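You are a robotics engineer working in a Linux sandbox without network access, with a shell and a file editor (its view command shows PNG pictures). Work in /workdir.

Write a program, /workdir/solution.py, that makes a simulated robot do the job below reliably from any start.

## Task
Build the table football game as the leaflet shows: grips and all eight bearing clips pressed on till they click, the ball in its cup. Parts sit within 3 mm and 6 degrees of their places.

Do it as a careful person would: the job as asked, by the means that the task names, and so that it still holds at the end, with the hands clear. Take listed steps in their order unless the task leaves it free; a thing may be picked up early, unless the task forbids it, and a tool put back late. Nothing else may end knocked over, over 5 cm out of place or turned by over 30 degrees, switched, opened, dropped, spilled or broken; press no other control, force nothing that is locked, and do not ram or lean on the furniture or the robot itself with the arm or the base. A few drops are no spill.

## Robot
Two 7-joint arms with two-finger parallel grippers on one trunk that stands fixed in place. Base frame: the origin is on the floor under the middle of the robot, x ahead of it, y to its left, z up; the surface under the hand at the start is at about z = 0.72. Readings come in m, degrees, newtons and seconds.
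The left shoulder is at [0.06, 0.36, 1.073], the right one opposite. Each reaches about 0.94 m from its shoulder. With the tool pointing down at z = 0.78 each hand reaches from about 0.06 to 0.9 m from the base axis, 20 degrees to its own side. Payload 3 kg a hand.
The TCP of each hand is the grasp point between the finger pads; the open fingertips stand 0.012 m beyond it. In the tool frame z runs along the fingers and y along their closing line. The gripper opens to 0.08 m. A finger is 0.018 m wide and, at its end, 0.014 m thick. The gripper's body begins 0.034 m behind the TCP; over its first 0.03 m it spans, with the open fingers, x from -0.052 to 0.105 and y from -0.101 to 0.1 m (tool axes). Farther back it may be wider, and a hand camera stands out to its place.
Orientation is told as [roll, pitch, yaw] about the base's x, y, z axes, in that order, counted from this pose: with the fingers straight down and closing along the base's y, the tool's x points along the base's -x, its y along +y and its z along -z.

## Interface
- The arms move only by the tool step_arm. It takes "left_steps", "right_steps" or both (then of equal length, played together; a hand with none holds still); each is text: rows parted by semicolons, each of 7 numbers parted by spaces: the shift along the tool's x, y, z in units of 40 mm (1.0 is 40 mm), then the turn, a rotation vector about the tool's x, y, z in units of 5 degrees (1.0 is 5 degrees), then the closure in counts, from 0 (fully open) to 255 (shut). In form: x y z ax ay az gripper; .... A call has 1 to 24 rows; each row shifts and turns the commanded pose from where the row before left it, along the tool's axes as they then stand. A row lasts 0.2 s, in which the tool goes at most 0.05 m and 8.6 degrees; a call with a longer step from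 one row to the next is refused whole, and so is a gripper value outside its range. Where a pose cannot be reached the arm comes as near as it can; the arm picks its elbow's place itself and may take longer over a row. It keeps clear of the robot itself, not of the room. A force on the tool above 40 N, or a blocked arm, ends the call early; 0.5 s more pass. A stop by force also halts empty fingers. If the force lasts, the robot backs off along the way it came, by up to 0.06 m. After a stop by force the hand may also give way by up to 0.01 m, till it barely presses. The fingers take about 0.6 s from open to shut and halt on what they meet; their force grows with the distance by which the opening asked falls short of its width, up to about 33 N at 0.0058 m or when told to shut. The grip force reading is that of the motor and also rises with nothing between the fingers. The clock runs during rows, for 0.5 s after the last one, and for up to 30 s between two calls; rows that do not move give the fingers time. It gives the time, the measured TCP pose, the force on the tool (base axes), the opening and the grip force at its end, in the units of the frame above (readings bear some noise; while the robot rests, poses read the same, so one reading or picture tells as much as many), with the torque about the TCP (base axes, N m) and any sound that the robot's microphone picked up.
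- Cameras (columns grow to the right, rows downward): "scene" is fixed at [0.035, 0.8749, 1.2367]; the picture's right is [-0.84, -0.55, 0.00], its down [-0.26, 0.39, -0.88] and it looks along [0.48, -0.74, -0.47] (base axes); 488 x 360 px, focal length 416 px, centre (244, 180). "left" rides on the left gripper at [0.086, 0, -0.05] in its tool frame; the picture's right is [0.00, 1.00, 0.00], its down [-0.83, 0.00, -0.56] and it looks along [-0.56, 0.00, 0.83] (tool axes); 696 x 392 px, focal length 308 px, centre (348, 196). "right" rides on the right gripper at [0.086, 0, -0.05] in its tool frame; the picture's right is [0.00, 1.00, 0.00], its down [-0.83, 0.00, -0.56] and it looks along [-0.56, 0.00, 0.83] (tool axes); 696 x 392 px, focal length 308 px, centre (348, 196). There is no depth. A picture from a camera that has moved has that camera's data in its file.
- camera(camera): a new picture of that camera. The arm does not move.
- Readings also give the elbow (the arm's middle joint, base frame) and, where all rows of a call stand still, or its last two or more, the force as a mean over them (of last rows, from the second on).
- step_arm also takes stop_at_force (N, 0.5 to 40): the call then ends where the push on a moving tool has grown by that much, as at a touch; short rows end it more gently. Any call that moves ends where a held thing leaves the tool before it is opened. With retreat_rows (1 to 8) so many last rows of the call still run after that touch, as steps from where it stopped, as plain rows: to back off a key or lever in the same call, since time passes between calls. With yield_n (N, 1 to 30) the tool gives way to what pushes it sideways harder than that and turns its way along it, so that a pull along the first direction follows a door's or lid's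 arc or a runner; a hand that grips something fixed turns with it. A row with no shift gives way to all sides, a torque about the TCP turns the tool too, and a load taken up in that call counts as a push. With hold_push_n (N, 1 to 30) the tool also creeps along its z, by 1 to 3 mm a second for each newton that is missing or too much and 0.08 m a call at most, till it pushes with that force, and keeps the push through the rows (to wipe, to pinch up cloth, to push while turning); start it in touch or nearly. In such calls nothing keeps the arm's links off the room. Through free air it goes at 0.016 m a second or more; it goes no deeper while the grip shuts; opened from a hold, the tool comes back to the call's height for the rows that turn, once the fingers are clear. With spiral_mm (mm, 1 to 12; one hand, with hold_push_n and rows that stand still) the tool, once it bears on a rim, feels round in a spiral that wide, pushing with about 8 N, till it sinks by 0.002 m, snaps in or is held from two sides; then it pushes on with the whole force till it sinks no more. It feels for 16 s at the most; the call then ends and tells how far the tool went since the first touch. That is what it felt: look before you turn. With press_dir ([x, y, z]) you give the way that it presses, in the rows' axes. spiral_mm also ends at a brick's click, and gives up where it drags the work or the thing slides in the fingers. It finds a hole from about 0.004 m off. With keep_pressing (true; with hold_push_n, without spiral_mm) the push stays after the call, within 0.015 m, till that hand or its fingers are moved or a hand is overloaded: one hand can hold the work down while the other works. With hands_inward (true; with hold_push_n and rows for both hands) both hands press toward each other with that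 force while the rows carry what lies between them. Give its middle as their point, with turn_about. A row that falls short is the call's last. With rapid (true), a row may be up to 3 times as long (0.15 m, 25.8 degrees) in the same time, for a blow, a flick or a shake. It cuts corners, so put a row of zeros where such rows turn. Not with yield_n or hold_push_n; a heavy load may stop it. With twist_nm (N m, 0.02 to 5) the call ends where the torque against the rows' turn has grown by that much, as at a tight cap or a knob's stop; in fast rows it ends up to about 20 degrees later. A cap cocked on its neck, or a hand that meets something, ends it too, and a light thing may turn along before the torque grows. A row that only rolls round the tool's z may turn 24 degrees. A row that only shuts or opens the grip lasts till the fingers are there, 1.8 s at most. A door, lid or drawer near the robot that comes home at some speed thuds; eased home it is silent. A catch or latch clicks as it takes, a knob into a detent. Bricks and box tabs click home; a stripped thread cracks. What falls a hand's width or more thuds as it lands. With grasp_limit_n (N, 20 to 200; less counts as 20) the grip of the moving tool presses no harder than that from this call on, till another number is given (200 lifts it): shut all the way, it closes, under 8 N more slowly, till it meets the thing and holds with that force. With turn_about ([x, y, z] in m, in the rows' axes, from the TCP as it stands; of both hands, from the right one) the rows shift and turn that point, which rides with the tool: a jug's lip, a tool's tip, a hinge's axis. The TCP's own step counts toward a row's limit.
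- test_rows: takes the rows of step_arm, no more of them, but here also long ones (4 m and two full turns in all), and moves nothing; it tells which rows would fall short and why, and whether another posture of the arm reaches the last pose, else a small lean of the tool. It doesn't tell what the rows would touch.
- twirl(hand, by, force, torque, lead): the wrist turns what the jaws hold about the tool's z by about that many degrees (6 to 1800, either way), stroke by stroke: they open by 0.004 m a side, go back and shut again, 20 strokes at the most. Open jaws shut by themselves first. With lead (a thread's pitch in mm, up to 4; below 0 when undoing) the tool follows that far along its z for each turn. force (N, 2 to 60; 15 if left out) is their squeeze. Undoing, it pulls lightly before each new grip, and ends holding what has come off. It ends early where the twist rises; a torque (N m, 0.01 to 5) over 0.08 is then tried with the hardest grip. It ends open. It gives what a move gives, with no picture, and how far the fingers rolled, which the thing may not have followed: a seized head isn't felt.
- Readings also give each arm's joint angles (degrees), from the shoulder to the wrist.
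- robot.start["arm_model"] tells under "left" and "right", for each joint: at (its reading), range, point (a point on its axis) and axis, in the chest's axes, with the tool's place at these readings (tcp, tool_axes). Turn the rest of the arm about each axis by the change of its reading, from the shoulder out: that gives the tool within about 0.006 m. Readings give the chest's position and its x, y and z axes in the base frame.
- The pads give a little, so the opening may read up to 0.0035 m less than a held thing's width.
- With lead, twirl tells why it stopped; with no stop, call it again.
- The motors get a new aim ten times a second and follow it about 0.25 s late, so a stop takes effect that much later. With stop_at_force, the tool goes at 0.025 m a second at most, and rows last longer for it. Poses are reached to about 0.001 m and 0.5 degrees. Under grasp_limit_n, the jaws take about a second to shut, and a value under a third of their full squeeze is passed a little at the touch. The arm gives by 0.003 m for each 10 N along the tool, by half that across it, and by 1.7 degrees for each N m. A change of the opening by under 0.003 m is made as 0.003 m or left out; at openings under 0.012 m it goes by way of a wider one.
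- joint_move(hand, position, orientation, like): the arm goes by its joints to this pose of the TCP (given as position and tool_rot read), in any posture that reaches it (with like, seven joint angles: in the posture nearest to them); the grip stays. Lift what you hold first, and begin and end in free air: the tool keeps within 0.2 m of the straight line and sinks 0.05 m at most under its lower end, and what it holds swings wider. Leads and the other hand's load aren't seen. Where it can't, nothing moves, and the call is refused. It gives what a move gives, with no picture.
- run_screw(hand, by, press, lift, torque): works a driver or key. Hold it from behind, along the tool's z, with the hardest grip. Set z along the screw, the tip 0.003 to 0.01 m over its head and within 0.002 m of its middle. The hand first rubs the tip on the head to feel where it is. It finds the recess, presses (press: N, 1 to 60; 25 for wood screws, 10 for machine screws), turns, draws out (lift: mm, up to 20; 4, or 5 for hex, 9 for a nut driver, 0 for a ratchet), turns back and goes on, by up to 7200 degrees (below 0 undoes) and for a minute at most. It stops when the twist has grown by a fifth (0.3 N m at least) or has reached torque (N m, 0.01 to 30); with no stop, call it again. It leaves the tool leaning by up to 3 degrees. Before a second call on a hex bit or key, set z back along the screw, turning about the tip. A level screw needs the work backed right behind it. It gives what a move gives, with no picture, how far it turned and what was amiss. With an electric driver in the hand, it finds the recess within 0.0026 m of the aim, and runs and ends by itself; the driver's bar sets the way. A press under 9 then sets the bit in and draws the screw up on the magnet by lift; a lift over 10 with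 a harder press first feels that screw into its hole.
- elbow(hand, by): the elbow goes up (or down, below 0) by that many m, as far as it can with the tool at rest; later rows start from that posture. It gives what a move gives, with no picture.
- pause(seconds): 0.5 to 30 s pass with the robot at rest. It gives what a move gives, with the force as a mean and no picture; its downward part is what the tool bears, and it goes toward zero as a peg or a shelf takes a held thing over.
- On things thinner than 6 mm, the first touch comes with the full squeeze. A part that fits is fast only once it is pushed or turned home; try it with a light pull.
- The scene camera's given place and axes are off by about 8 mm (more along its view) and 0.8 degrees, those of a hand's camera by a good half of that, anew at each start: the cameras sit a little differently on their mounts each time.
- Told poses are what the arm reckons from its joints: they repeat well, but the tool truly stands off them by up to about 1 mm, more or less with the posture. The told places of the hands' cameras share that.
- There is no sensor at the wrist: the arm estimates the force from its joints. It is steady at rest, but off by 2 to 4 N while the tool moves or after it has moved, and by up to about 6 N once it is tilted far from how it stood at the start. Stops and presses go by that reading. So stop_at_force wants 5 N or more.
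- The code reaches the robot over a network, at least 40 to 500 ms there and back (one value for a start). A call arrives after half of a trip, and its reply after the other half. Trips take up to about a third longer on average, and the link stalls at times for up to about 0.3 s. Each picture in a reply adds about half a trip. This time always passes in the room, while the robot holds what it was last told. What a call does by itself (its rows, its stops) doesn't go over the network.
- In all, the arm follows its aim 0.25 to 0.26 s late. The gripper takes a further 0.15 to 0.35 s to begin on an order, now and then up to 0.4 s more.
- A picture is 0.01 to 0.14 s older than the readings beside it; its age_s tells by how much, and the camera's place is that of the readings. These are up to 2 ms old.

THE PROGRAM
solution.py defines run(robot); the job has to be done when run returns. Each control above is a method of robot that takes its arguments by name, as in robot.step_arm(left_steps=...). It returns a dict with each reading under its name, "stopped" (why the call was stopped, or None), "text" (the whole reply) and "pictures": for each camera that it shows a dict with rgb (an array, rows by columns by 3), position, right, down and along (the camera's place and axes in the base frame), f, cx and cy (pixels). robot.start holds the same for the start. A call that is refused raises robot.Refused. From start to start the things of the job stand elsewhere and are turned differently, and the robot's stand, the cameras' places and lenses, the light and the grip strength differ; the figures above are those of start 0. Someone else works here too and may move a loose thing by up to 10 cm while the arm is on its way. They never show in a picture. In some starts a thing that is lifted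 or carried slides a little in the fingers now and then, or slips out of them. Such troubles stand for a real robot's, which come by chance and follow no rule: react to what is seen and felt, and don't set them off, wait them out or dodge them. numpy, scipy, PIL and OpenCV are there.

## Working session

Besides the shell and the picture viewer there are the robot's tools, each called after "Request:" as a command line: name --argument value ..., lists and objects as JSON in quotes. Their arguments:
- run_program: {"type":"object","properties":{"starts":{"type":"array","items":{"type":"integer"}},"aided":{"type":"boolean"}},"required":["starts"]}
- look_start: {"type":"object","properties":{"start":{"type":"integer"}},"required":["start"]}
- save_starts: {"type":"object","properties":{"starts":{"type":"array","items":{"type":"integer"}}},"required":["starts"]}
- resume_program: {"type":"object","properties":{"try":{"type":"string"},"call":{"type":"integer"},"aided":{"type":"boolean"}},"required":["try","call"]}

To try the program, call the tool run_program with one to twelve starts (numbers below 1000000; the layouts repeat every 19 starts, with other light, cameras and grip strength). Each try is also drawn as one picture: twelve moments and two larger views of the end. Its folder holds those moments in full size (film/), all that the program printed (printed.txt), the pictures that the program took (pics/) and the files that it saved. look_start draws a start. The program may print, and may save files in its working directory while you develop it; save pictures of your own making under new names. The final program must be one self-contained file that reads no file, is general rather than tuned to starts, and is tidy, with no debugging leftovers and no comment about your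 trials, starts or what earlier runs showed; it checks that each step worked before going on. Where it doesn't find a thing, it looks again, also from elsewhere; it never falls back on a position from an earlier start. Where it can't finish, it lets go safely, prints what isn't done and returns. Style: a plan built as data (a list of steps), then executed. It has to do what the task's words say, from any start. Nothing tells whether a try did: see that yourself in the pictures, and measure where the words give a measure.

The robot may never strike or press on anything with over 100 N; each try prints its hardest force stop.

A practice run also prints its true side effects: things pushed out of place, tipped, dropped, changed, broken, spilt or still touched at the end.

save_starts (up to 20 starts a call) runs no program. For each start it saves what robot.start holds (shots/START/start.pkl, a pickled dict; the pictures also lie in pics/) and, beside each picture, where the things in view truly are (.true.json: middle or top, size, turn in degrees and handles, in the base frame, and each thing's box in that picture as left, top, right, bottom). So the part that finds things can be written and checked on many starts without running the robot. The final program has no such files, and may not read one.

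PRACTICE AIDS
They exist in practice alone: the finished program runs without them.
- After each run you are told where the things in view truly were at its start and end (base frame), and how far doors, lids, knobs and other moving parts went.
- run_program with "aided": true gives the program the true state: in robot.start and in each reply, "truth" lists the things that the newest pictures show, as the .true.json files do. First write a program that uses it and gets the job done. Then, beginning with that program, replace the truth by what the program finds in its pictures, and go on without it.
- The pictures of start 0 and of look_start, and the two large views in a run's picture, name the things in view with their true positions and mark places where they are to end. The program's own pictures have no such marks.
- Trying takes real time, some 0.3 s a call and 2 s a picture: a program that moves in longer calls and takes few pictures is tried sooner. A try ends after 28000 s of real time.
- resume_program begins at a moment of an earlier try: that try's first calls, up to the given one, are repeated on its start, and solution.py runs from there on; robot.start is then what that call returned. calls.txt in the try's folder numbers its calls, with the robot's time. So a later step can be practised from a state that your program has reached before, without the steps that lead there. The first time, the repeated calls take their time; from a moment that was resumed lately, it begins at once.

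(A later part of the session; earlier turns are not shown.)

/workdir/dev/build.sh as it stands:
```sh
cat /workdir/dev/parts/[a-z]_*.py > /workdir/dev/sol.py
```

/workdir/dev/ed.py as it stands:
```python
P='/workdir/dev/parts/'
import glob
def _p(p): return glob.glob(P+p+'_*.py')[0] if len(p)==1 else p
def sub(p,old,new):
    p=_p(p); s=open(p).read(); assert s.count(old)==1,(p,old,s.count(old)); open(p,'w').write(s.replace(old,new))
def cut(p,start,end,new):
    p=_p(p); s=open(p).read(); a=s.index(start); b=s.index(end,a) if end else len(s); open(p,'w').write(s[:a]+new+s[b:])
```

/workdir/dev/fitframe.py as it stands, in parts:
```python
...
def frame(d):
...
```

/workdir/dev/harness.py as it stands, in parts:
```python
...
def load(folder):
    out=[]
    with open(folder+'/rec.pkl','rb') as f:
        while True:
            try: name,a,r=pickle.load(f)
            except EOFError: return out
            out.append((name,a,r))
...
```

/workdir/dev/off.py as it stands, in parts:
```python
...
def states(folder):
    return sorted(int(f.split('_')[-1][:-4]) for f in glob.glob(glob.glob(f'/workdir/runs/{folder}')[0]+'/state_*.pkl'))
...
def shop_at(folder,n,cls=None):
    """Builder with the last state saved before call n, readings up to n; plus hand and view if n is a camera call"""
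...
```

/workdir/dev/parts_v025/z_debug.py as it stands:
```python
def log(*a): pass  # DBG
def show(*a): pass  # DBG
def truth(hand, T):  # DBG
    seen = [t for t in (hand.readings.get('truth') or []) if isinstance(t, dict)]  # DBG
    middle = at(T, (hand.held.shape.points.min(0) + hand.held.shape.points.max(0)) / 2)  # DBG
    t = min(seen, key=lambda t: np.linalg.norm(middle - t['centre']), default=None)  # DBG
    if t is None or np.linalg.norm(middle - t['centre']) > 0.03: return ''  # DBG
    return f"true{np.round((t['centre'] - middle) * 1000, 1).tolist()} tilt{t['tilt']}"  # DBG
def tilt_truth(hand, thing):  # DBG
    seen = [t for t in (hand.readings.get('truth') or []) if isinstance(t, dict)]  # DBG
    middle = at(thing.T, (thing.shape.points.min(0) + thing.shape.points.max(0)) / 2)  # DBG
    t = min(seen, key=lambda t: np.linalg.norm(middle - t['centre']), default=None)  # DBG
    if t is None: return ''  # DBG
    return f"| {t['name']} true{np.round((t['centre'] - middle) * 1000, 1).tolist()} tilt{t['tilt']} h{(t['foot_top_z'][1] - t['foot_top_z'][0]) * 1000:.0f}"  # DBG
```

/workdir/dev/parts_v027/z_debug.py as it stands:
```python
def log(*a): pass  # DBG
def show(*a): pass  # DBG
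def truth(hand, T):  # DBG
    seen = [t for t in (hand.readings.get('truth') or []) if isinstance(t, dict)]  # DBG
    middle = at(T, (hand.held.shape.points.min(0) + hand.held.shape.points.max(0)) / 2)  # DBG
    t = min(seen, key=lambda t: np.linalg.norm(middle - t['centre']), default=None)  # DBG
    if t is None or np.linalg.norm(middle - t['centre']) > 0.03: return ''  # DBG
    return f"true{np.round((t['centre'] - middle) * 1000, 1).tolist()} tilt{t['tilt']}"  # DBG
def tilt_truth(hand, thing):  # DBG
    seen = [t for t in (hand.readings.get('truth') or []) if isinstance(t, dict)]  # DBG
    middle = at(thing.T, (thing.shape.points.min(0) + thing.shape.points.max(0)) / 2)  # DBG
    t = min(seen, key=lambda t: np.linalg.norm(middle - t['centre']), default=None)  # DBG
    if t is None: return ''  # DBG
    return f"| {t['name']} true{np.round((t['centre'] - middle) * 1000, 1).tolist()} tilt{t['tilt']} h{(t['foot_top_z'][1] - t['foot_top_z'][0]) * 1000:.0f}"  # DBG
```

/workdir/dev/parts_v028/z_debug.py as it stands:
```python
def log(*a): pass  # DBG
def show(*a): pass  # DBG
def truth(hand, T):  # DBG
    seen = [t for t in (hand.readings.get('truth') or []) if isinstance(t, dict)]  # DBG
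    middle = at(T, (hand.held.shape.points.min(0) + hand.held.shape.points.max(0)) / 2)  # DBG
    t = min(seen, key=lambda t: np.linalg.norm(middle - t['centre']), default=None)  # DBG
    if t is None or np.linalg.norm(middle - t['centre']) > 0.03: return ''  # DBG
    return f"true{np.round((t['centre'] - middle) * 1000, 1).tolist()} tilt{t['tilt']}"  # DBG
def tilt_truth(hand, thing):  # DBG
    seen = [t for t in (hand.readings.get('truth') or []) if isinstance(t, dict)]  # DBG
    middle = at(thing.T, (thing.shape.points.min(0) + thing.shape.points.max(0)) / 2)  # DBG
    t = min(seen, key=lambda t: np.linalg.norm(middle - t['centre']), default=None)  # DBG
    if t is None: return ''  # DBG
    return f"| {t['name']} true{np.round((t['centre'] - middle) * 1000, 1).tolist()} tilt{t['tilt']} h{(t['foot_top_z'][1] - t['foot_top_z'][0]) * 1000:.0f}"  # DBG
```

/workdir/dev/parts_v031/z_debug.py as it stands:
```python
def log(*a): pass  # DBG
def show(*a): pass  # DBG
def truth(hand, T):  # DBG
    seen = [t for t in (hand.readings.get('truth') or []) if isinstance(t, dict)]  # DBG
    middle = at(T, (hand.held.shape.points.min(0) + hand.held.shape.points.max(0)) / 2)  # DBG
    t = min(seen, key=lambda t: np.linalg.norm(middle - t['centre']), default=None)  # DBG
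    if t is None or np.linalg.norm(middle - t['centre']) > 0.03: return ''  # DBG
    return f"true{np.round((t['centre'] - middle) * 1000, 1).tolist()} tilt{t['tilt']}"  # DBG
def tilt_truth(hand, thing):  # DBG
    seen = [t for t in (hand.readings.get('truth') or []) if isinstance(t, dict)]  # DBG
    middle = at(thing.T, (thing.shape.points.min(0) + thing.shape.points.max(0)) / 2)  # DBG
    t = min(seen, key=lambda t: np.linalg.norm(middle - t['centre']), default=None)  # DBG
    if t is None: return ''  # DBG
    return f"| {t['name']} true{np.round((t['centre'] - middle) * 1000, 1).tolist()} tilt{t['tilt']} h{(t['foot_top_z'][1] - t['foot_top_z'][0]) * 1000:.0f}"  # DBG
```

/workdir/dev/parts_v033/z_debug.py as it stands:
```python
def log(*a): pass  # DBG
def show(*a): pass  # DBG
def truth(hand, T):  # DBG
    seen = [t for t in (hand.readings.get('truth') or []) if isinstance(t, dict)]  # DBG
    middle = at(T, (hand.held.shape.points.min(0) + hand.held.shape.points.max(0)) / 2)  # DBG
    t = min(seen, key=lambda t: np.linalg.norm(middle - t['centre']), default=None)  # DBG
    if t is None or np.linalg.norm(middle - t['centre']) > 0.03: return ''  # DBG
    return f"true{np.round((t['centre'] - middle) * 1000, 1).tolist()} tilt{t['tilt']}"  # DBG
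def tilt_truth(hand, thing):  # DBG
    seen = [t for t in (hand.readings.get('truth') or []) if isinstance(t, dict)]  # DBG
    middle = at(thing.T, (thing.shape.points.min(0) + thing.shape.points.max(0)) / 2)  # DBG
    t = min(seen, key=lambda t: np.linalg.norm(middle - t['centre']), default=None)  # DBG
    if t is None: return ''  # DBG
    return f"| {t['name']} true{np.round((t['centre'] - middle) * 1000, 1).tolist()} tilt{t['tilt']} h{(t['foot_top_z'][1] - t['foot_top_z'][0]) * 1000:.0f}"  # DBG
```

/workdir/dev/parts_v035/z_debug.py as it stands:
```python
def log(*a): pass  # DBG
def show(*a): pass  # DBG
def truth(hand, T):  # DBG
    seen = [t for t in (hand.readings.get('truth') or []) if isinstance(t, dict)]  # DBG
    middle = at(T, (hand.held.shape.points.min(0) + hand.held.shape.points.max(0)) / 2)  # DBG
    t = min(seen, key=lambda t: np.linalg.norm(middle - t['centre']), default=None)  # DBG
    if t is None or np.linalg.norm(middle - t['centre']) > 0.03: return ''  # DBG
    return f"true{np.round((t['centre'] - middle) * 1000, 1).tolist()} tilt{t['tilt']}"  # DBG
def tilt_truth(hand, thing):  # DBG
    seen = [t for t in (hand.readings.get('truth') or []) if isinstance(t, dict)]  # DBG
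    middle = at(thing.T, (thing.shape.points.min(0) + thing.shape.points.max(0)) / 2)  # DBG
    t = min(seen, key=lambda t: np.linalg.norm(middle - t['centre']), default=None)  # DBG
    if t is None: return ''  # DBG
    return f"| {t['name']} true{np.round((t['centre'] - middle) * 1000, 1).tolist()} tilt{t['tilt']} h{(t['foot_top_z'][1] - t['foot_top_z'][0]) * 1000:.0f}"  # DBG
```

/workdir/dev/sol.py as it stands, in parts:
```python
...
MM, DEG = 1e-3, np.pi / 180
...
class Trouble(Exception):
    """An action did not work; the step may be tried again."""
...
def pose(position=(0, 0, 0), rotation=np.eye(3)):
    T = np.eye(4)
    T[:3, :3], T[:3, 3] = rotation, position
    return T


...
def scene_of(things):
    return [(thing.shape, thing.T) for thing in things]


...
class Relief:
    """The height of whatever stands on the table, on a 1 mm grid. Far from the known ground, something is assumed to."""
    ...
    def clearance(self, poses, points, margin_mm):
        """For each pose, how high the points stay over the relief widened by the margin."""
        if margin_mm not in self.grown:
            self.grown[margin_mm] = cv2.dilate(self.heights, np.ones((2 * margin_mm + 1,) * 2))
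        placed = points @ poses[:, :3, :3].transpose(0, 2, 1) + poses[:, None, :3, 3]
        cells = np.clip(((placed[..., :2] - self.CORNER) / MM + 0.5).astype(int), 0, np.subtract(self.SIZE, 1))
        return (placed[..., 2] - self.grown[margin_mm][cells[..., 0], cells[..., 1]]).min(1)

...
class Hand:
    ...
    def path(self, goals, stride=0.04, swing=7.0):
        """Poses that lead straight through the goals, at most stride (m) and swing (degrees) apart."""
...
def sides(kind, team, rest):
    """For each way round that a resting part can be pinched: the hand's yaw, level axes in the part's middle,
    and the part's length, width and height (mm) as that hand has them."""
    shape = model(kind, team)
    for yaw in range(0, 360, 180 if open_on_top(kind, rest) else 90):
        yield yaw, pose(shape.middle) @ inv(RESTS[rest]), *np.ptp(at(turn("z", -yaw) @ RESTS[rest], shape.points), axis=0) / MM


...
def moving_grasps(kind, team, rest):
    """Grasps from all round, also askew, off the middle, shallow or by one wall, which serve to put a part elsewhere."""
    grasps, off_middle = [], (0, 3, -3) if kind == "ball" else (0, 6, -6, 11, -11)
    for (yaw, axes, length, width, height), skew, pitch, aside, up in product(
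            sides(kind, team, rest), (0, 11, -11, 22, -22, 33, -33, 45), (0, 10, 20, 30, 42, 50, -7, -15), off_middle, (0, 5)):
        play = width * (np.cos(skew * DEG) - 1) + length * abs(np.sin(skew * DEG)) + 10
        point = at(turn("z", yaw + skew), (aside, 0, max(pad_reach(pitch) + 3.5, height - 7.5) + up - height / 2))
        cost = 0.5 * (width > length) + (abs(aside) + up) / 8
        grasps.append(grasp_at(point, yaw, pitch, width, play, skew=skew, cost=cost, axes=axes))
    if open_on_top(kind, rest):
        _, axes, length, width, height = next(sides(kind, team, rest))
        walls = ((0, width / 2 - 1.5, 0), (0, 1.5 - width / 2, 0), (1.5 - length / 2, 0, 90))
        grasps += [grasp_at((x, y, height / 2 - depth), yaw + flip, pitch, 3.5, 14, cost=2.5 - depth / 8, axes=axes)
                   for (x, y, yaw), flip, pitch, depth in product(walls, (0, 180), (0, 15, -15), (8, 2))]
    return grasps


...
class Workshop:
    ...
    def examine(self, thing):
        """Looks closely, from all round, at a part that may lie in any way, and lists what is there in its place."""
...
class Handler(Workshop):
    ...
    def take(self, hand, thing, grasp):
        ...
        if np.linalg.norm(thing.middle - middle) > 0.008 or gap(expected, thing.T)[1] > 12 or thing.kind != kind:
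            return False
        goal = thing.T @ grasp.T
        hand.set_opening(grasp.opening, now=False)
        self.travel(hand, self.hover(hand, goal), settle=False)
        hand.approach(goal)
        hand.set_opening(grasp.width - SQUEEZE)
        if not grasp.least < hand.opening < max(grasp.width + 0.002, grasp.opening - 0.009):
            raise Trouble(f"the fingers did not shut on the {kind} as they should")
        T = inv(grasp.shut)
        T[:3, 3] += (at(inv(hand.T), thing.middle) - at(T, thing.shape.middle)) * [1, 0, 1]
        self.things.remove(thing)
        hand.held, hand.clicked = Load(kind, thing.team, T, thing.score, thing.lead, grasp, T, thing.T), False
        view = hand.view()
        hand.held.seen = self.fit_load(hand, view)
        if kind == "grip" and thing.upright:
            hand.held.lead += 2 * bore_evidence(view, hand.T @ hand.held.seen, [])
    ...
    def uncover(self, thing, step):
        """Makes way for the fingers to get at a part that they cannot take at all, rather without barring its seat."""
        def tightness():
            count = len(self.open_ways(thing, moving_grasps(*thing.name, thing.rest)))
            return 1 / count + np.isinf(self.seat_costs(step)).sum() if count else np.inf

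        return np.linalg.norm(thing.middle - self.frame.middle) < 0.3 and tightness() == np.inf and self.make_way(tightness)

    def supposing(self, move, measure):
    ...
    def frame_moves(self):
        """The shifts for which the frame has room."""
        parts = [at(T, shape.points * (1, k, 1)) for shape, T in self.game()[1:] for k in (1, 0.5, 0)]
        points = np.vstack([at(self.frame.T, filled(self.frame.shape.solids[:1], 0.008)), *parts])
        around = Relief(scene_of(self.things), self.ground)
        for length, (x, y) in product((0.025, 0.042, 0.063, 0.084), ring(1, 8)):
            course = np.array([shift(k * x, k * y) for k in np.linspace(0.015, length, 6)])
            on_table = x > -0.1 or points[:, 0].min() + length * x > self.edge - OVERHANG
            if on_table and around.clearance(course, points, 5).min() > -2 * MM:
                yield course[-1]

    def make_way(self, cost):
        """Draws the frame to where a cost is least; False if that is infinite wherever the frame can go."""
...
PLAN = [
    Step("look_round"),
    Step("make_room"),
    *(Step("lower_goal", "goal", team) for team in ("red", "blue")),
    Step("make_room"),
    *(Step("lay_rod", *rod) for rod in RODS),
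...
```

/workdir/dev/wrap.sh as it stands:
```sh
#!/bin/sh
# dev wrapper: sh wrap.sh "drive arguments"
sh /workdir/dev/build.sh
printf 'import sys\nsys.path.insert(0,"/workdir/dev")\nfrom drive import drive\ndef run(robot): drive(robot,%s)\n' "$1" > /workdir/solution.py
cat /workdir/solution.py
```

```bash
cd /workdir; export OMP_NUM_THREADS=1; grep -n "def truth" -A10 dev/parts/z_debug.py | cut -c1-220; python - <<'E'
import sys; sys.path.insert(0,'/workdir/dev')
import harness
L=harness.load('/workdir/runs/036_start401')
for name,a,r in L[40:48]:
    if name=='camera': print(r['truth'][:2]); break
E
```

```text
3:def truth(hand, T):  # DBG
4-    seen = [t for t in (hand.readings.get('truth') or []) if isinstance(t, dict)]  # DBG
5-    middle = at(T, (hand.held.shape.points.min(0) + hand.held.shape.points.max(0)) / 2)  # DBG
6-    t = min(seen, key=lambda t: np.linalg.norm(middle - t['centre']), default=None)  # DBG
7-    if t is None or np.linalg.norm(middle - t['centre']) > 0.03: return ''  # DBG
8-    return f"true{np.round((t['centre'] - middle) * 1000, 1).tolist()} tilt{t['tilt']}"  # DBG
9-def tilt_truth(hand, thing):  # DBG
10-    seen = [t for t in (hand.readings.get('truth') or []) if isinstance(t, dict)]  # DBG
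11-    middle = at(thing.T, (thing.shape.points.min(0) + thing.shape.points.max(0)) / 2)  # DBG
12-    t = min(seen, key=lambda t: np.linalg.norm(middle - t['centre']), default=None)  # DBG
13-    if t is None: return ''  # DBG
[{'name': 'table football frame', 'centre': [0.565, -0.026, 0.763], 'size': [0.201, 0.346, 0.086], 'yaw': -93.0, 'tilt': 0, 'foot_top_z': [0.72, 0.806]}, {'name': 'keeper rod', 'centre': [0.64, -0.388, 0.763], 'size': [0.063, 0.013, 0.272], 'yaw': 90.0, 'tilt': 90, 'foot_top_z': [0.732, 0.795]}]
```

```bash
cd /workdir; export OMP_NUM_THREADS=1; python - <<'E'
import sys; sys.path.insert(0,'/workdir/dev')
import harness,numpy as np,re
for s,n,kind in((401,48,'clip'),(424,158,'clip'),(425,56,'clip'),(427,514,'grip'),(421,653,'grip'),(421,65,'grip'),(421,726,'grip')):
    L=harness.load(f'/workdir/runs/036_start{s}'); last=max(int(l.split()[0]) for l in open(f'/workdir/runs/036_start{s}/trace.txt') if l[0].isdigit()); off=len(L)-1-last
    r=L[n+off][2]; side=[k for k in('left','right') if k+'_steps' in L[n+off][1]][0]; p=np.array(r[side+'_position']); out=f'== {s} {n} {side} {p[:2]}'
    for k in range(n-8,n+14):
        name,a,r=L[k+off]
        if isinstance(r,dict) and name=='camera' and r.get('truth'):
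            t=[(np.linalg.norm(np.array(x['centre'])[:2]-p[:2]),x) for x in r['truth'] if kind in x['name']]
            if t: d,x=min(t,key=lambda z:z[0]); out+=f" | {k} d{round(d*1000)} {x['centre']} {x['yaw']}"
    print(out)
E
```

```text
== 401 48 left [0.7667 0.0395] | 40 d284 [0.62, -0.204, 0.729] 124.0 | 45 d284 [0.62, -0.204, 0.729] 124.0 | 54 d284 [0.62, -0.204, 0.729] 124.0 | 57 d284 [0.62, -0.204, 0.729] 124.0
== 424 158 left [0.5913 0.6275] | 155 d174 [0.546, 0.459, 0.729] -173.0 | 164 d702 [0.493, -0.068, 0.729] -70.0 | 167 d702 [0.493, -0.068, 0.729] -70.0 | 170 d702 [0.493, -0.068, 0.729] -70.0
== 425 56 right [ 0.6355 -0.4107] | 48 d7 [0.64, -0.405, 0.729] 48.0 | 53 d7 [0.64, -0.405, 0.729] 48.0 | 62 d61 [0.695, -0.424, 0.729] 47.0 | 65 d61 [0.695, -0.424, 0.729] 47.0
== 427 514 right [ 0.6067 -0.3081] | 506 d1 [0.607, -0.307, 0.73] 141.0 | 511 d1 [0.607, -0.307, 0.73] 141.0 | 520 d95 [0.677, -0.244, 0.73] 93.0 | 523 d95 [0.677, -0.244, 0.73] 93.0
== 421 653 left [0.4174 0.26  ] | 645 d3 [0.42, 0.261, 0.73] 24.0 | 650 d3 [0.42, 0.261, 0.73] 24.0 | 659 d82 [0.494, 0.23, 0.73] 29.0 | 662 d82 [0.494, 0.23, 0.73] 29.0
== 421 65 left [0.5879 0.2617] | 62 d12 [0.6, 0.263, 0.73] -45.0 | 71 d18 [0.603, 0.271, 0.73] -109.0 | 74 d18 [0.603, 0.271, 0.73] -109.0 | 77 d18 [0.603, 0.271, 0.73] -109.0
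== 421 726 right [ 0.7794 -0.0637] | 720 d3 [0.782, -0.065, 0.73] 28.0 | 723 d3 [0.782, -0.065, 0.73] 28.0 | 732 d3 [0.782, -0.064, 0.73] 35.0 | 735 d3 [0.782, -0.064, 0.73] 35.0 | 738 d3 [0.782, -0.064, 0.73] 35.0
```

```bash
cd /workdir; ls runs/036_start426/*exam*.jpg | tail -4; python - <<'E'
import cv2,glob,numpy as np
f=sorted(glob.glob('/workdir/runs/036_start426/*exam*.jpg'))[-3:]
ims=[cv2.imread(x) for x in f]; print([i.shape for i in ims]); cv2.imwrite('/tmp/a.png',np.hstack([cv2.resize(i,(600,338)) for i in ims]))
E
```

```text
runs/036_start426/v647_exam0.jpg
runs/036_start426/v647_exam1.jpg
runs/036_start426/v647_exam2.jpg
[(784, 1392, 3), (784, 1392, 3), (784, 1392, 3)]
```

View /tmp/a.png

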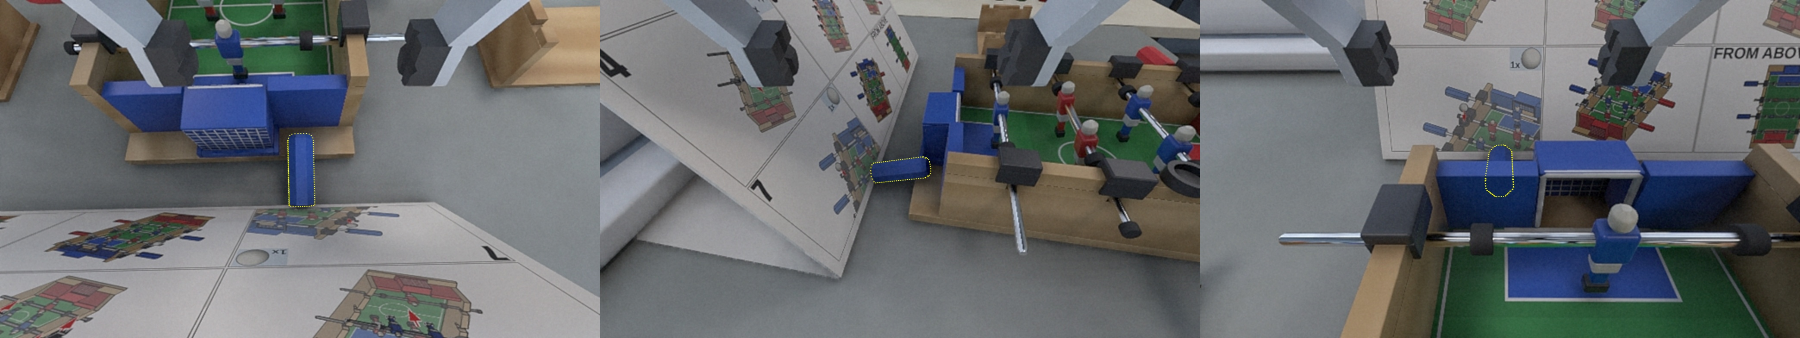

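```bash
cd /workdir; export OMP_NUM_THREADS=1 OPENBLAS_NUM_THREADS=1; python - <<'E'
import sys; sys.path.insert(0,'dev')
from ed import *
sub('h','''        """The shifts for which the frame has room."""''','''        """The shifts for which the frame has room; it may begin in touch with a part, but not end so."""''')
sub('h','''        around = Relief(scene_of(self.things), self.ground)
        for length''','''        around = Relief(scene_of(self.things), self.ground)
        free = around.clearance(np.array([pose(point) for point in points]), np.zeros((1, 3)), 5) > -2 * MM
        for length''')
sub('h','''            if on_table and around.clearance(course, points, 5).min() > -2 * MM:''',
'''            if on_table and min(*around.clearance(course, points[free], 5), *around.clearance(course[-1:], points, 5)) > -2 * MM:''')
sub('h','''        return np.linalg.norm(thing.middle - self.frame.middle) < 0.3 and tightness() == np.inf and self.make_way(tightness)
''','''        drawn = np.linalg.norm(thing.middle - self.frame.middle) < 0.3 and tightness() == np.inf and self.make_way(tightness)
        if drawn and thing.name in self.fallen:  # it may have leant on the frame
            self.examine(thing)
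        return drawn
''')
sub('h','''            raise Trouble(f"the fingers did not shut on the {kind} as they should")''','''            if thing.name in self.fallen:
                self.things.remove(thing)
            raise Trouble(f"the fingers did not shut on the {kind} as they should")''')
sub('f','''        play = width * (np.cos(skew * DEG) - 1)''','''        if kind != "ball" and abs(np.tan(skew * DEG)) > 0.92 * length / width:  # the fingers would turn it farther askew
            continue
        play = width * (np.cos(skew * DEG) - 1)''')
E
sh dev/build.sh; python - <<'E'
import sys; sys.path.insert(0,'/workdir/dev')
from off import *
for k,t,r in (('clip','',0),('clip','',1),('clip','',3),('grip','red',0),('grip','red',1),('goal','red',0),('goal','red',1),('goal','red',3)):
    print(k,r,len(moving_grasps(k,t,r)),[(y,round(l),round(w)) for y,_,l,w,h in sides(k,t,r)][:2])
F='036_start426'; print(states(F)[-3:])
shop,_,_=shop_at(F,699)
g=[t for t in shop.things if t.kind=='grip'][0]; print(g.middle,[np.round(m[:2,3]*1000).tolist() for m in shop.frame_moves()])
shop.draw_frame=lambda w,m: print('DRAW',m[:2,3]); shop.examine=lambda t: print('examine')
print(shop.uncover(g,PLAN[20]))
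E
timeout 500 python dev/t_spot.py v3 1 12
```

```text
clip 0 2400 [(0, 26, 19), (90, 19, 26)]
clip 1 2080 [(0, 26, 18), (90, 18, 26)]
clip 3 2240 [(0, 18, 19), (90, 19, 18)]
grip 0 1760 [(0, 20, 56), (90, 56, 20)]
grip 1 2240 [(0, 20, 20), (90, 20, 20)]
goal 0 2080 [(0, 33, 58), (90, 58, 33)]
goal 1 2080 [(0, 33, 48), (90, 48, 33)]
goal 3 2400 [(0, 48, 58), (90, 58, 48)]
[556, 607, 699]
[0.855 0.057 0.738] [[-25.0, 0.0], [-42.0, 0.0], [-63.0, 0.0], [-84.0, 0.0]]
DRAW [-0.042  0.   ]
examine
True
209 of 209 drags 29 mean s 4.129937380694887
```

```bash
cd /workdir; export OMP_NUM_THREADS=1 OPENBLAS_NUM_THREADS=1; timeout 570 python dev/t_mc.py 3 | cut -c1-200; grep -n "def restore" -A22 dev/harness.py; grep -n "TEST DROP" -B1 runs/036_start42[168]/trace.txt | cut -c1-120; for s in 421 426 428; do ls runs/036_start$s | grep state | sort -t_ -k2 -n | tail -6 | tr '\n' ' '; echo; done
```

```text
57 plans, relays 4.315789473684211
71:def restore(robot,sol,folder,n,cls=None):
72-    import glob
73-    folder=glob.glob(f'/workdir/runs/{folder}')[0]
74-    st=pickle.load(open(f'{folder}/state_{n}.pkl','rb'))
75-    rec=start(robot,sol); rec.n=n; rec.start=dict(st['readings'],pictures={})
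76-    shop=(cls or sol.Workshop)(rec); shop.__dict__.update(st['shop'])
77-    for h,d in zip(shop.hands,st['hands']): h.__dict__.update(d)
78-    return shop,rec,st['extra']
runs/036_start421/trace.txt-911-683 step_arm  t1264.0 l p[781.0, -43.4, 805.2] r[0.2, 30.0, 180.0] F[0.9, -1.3, 0.8] w0.
runs/036_start421/trace.txt:912:   # TROUBLE press blue grip on the blue keeper rod TEST DROP grip
--
runs/036_start426/trace.txt-839-628 step_arm  t962.5 l p[856.5, 58.2, 805.1] r[0.0, 29.9, 179.9] F[-0.8, -0.9, 2.1] w0.0
runs/036_start426/trace.txt:840:   # TROUBLE press blue grip on the blue keeper rod TEST DROP grip
--
runs/036_start428/trace.txt-923-696 step_arm  t1033.4 l p[742.1, -22.2, 804.6] r[-0.1, 0.2, 0.2] F[5.7, 0.6, -0.4] w0.0 
runs/036_start428/trace.txt:924:   # TROUBLE press blue grip on the blue keeper rod TEST DROP grip
state_627.pkl state_877.pkl state_935.pkl state_954.pkl state_969.pkl state_971.pkl 
state_424.pkl state_451.pkl state_500.pkl state_556.pkl state_607.pkl state_699.pkl 
state_475.pkl state_505.pkl state_554.pkl state_605.pkl state_656.pkl state_802.pkl 
```

```bash
cd /workdir; sh dev/wrap.sh "corner=True,maxfails=1"
```

```text
import sys
sys.path.insert(0,"/workdir/dev")
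from drive import drive
def run(robot): drive(robot,corner=True,maxfails=1)
```

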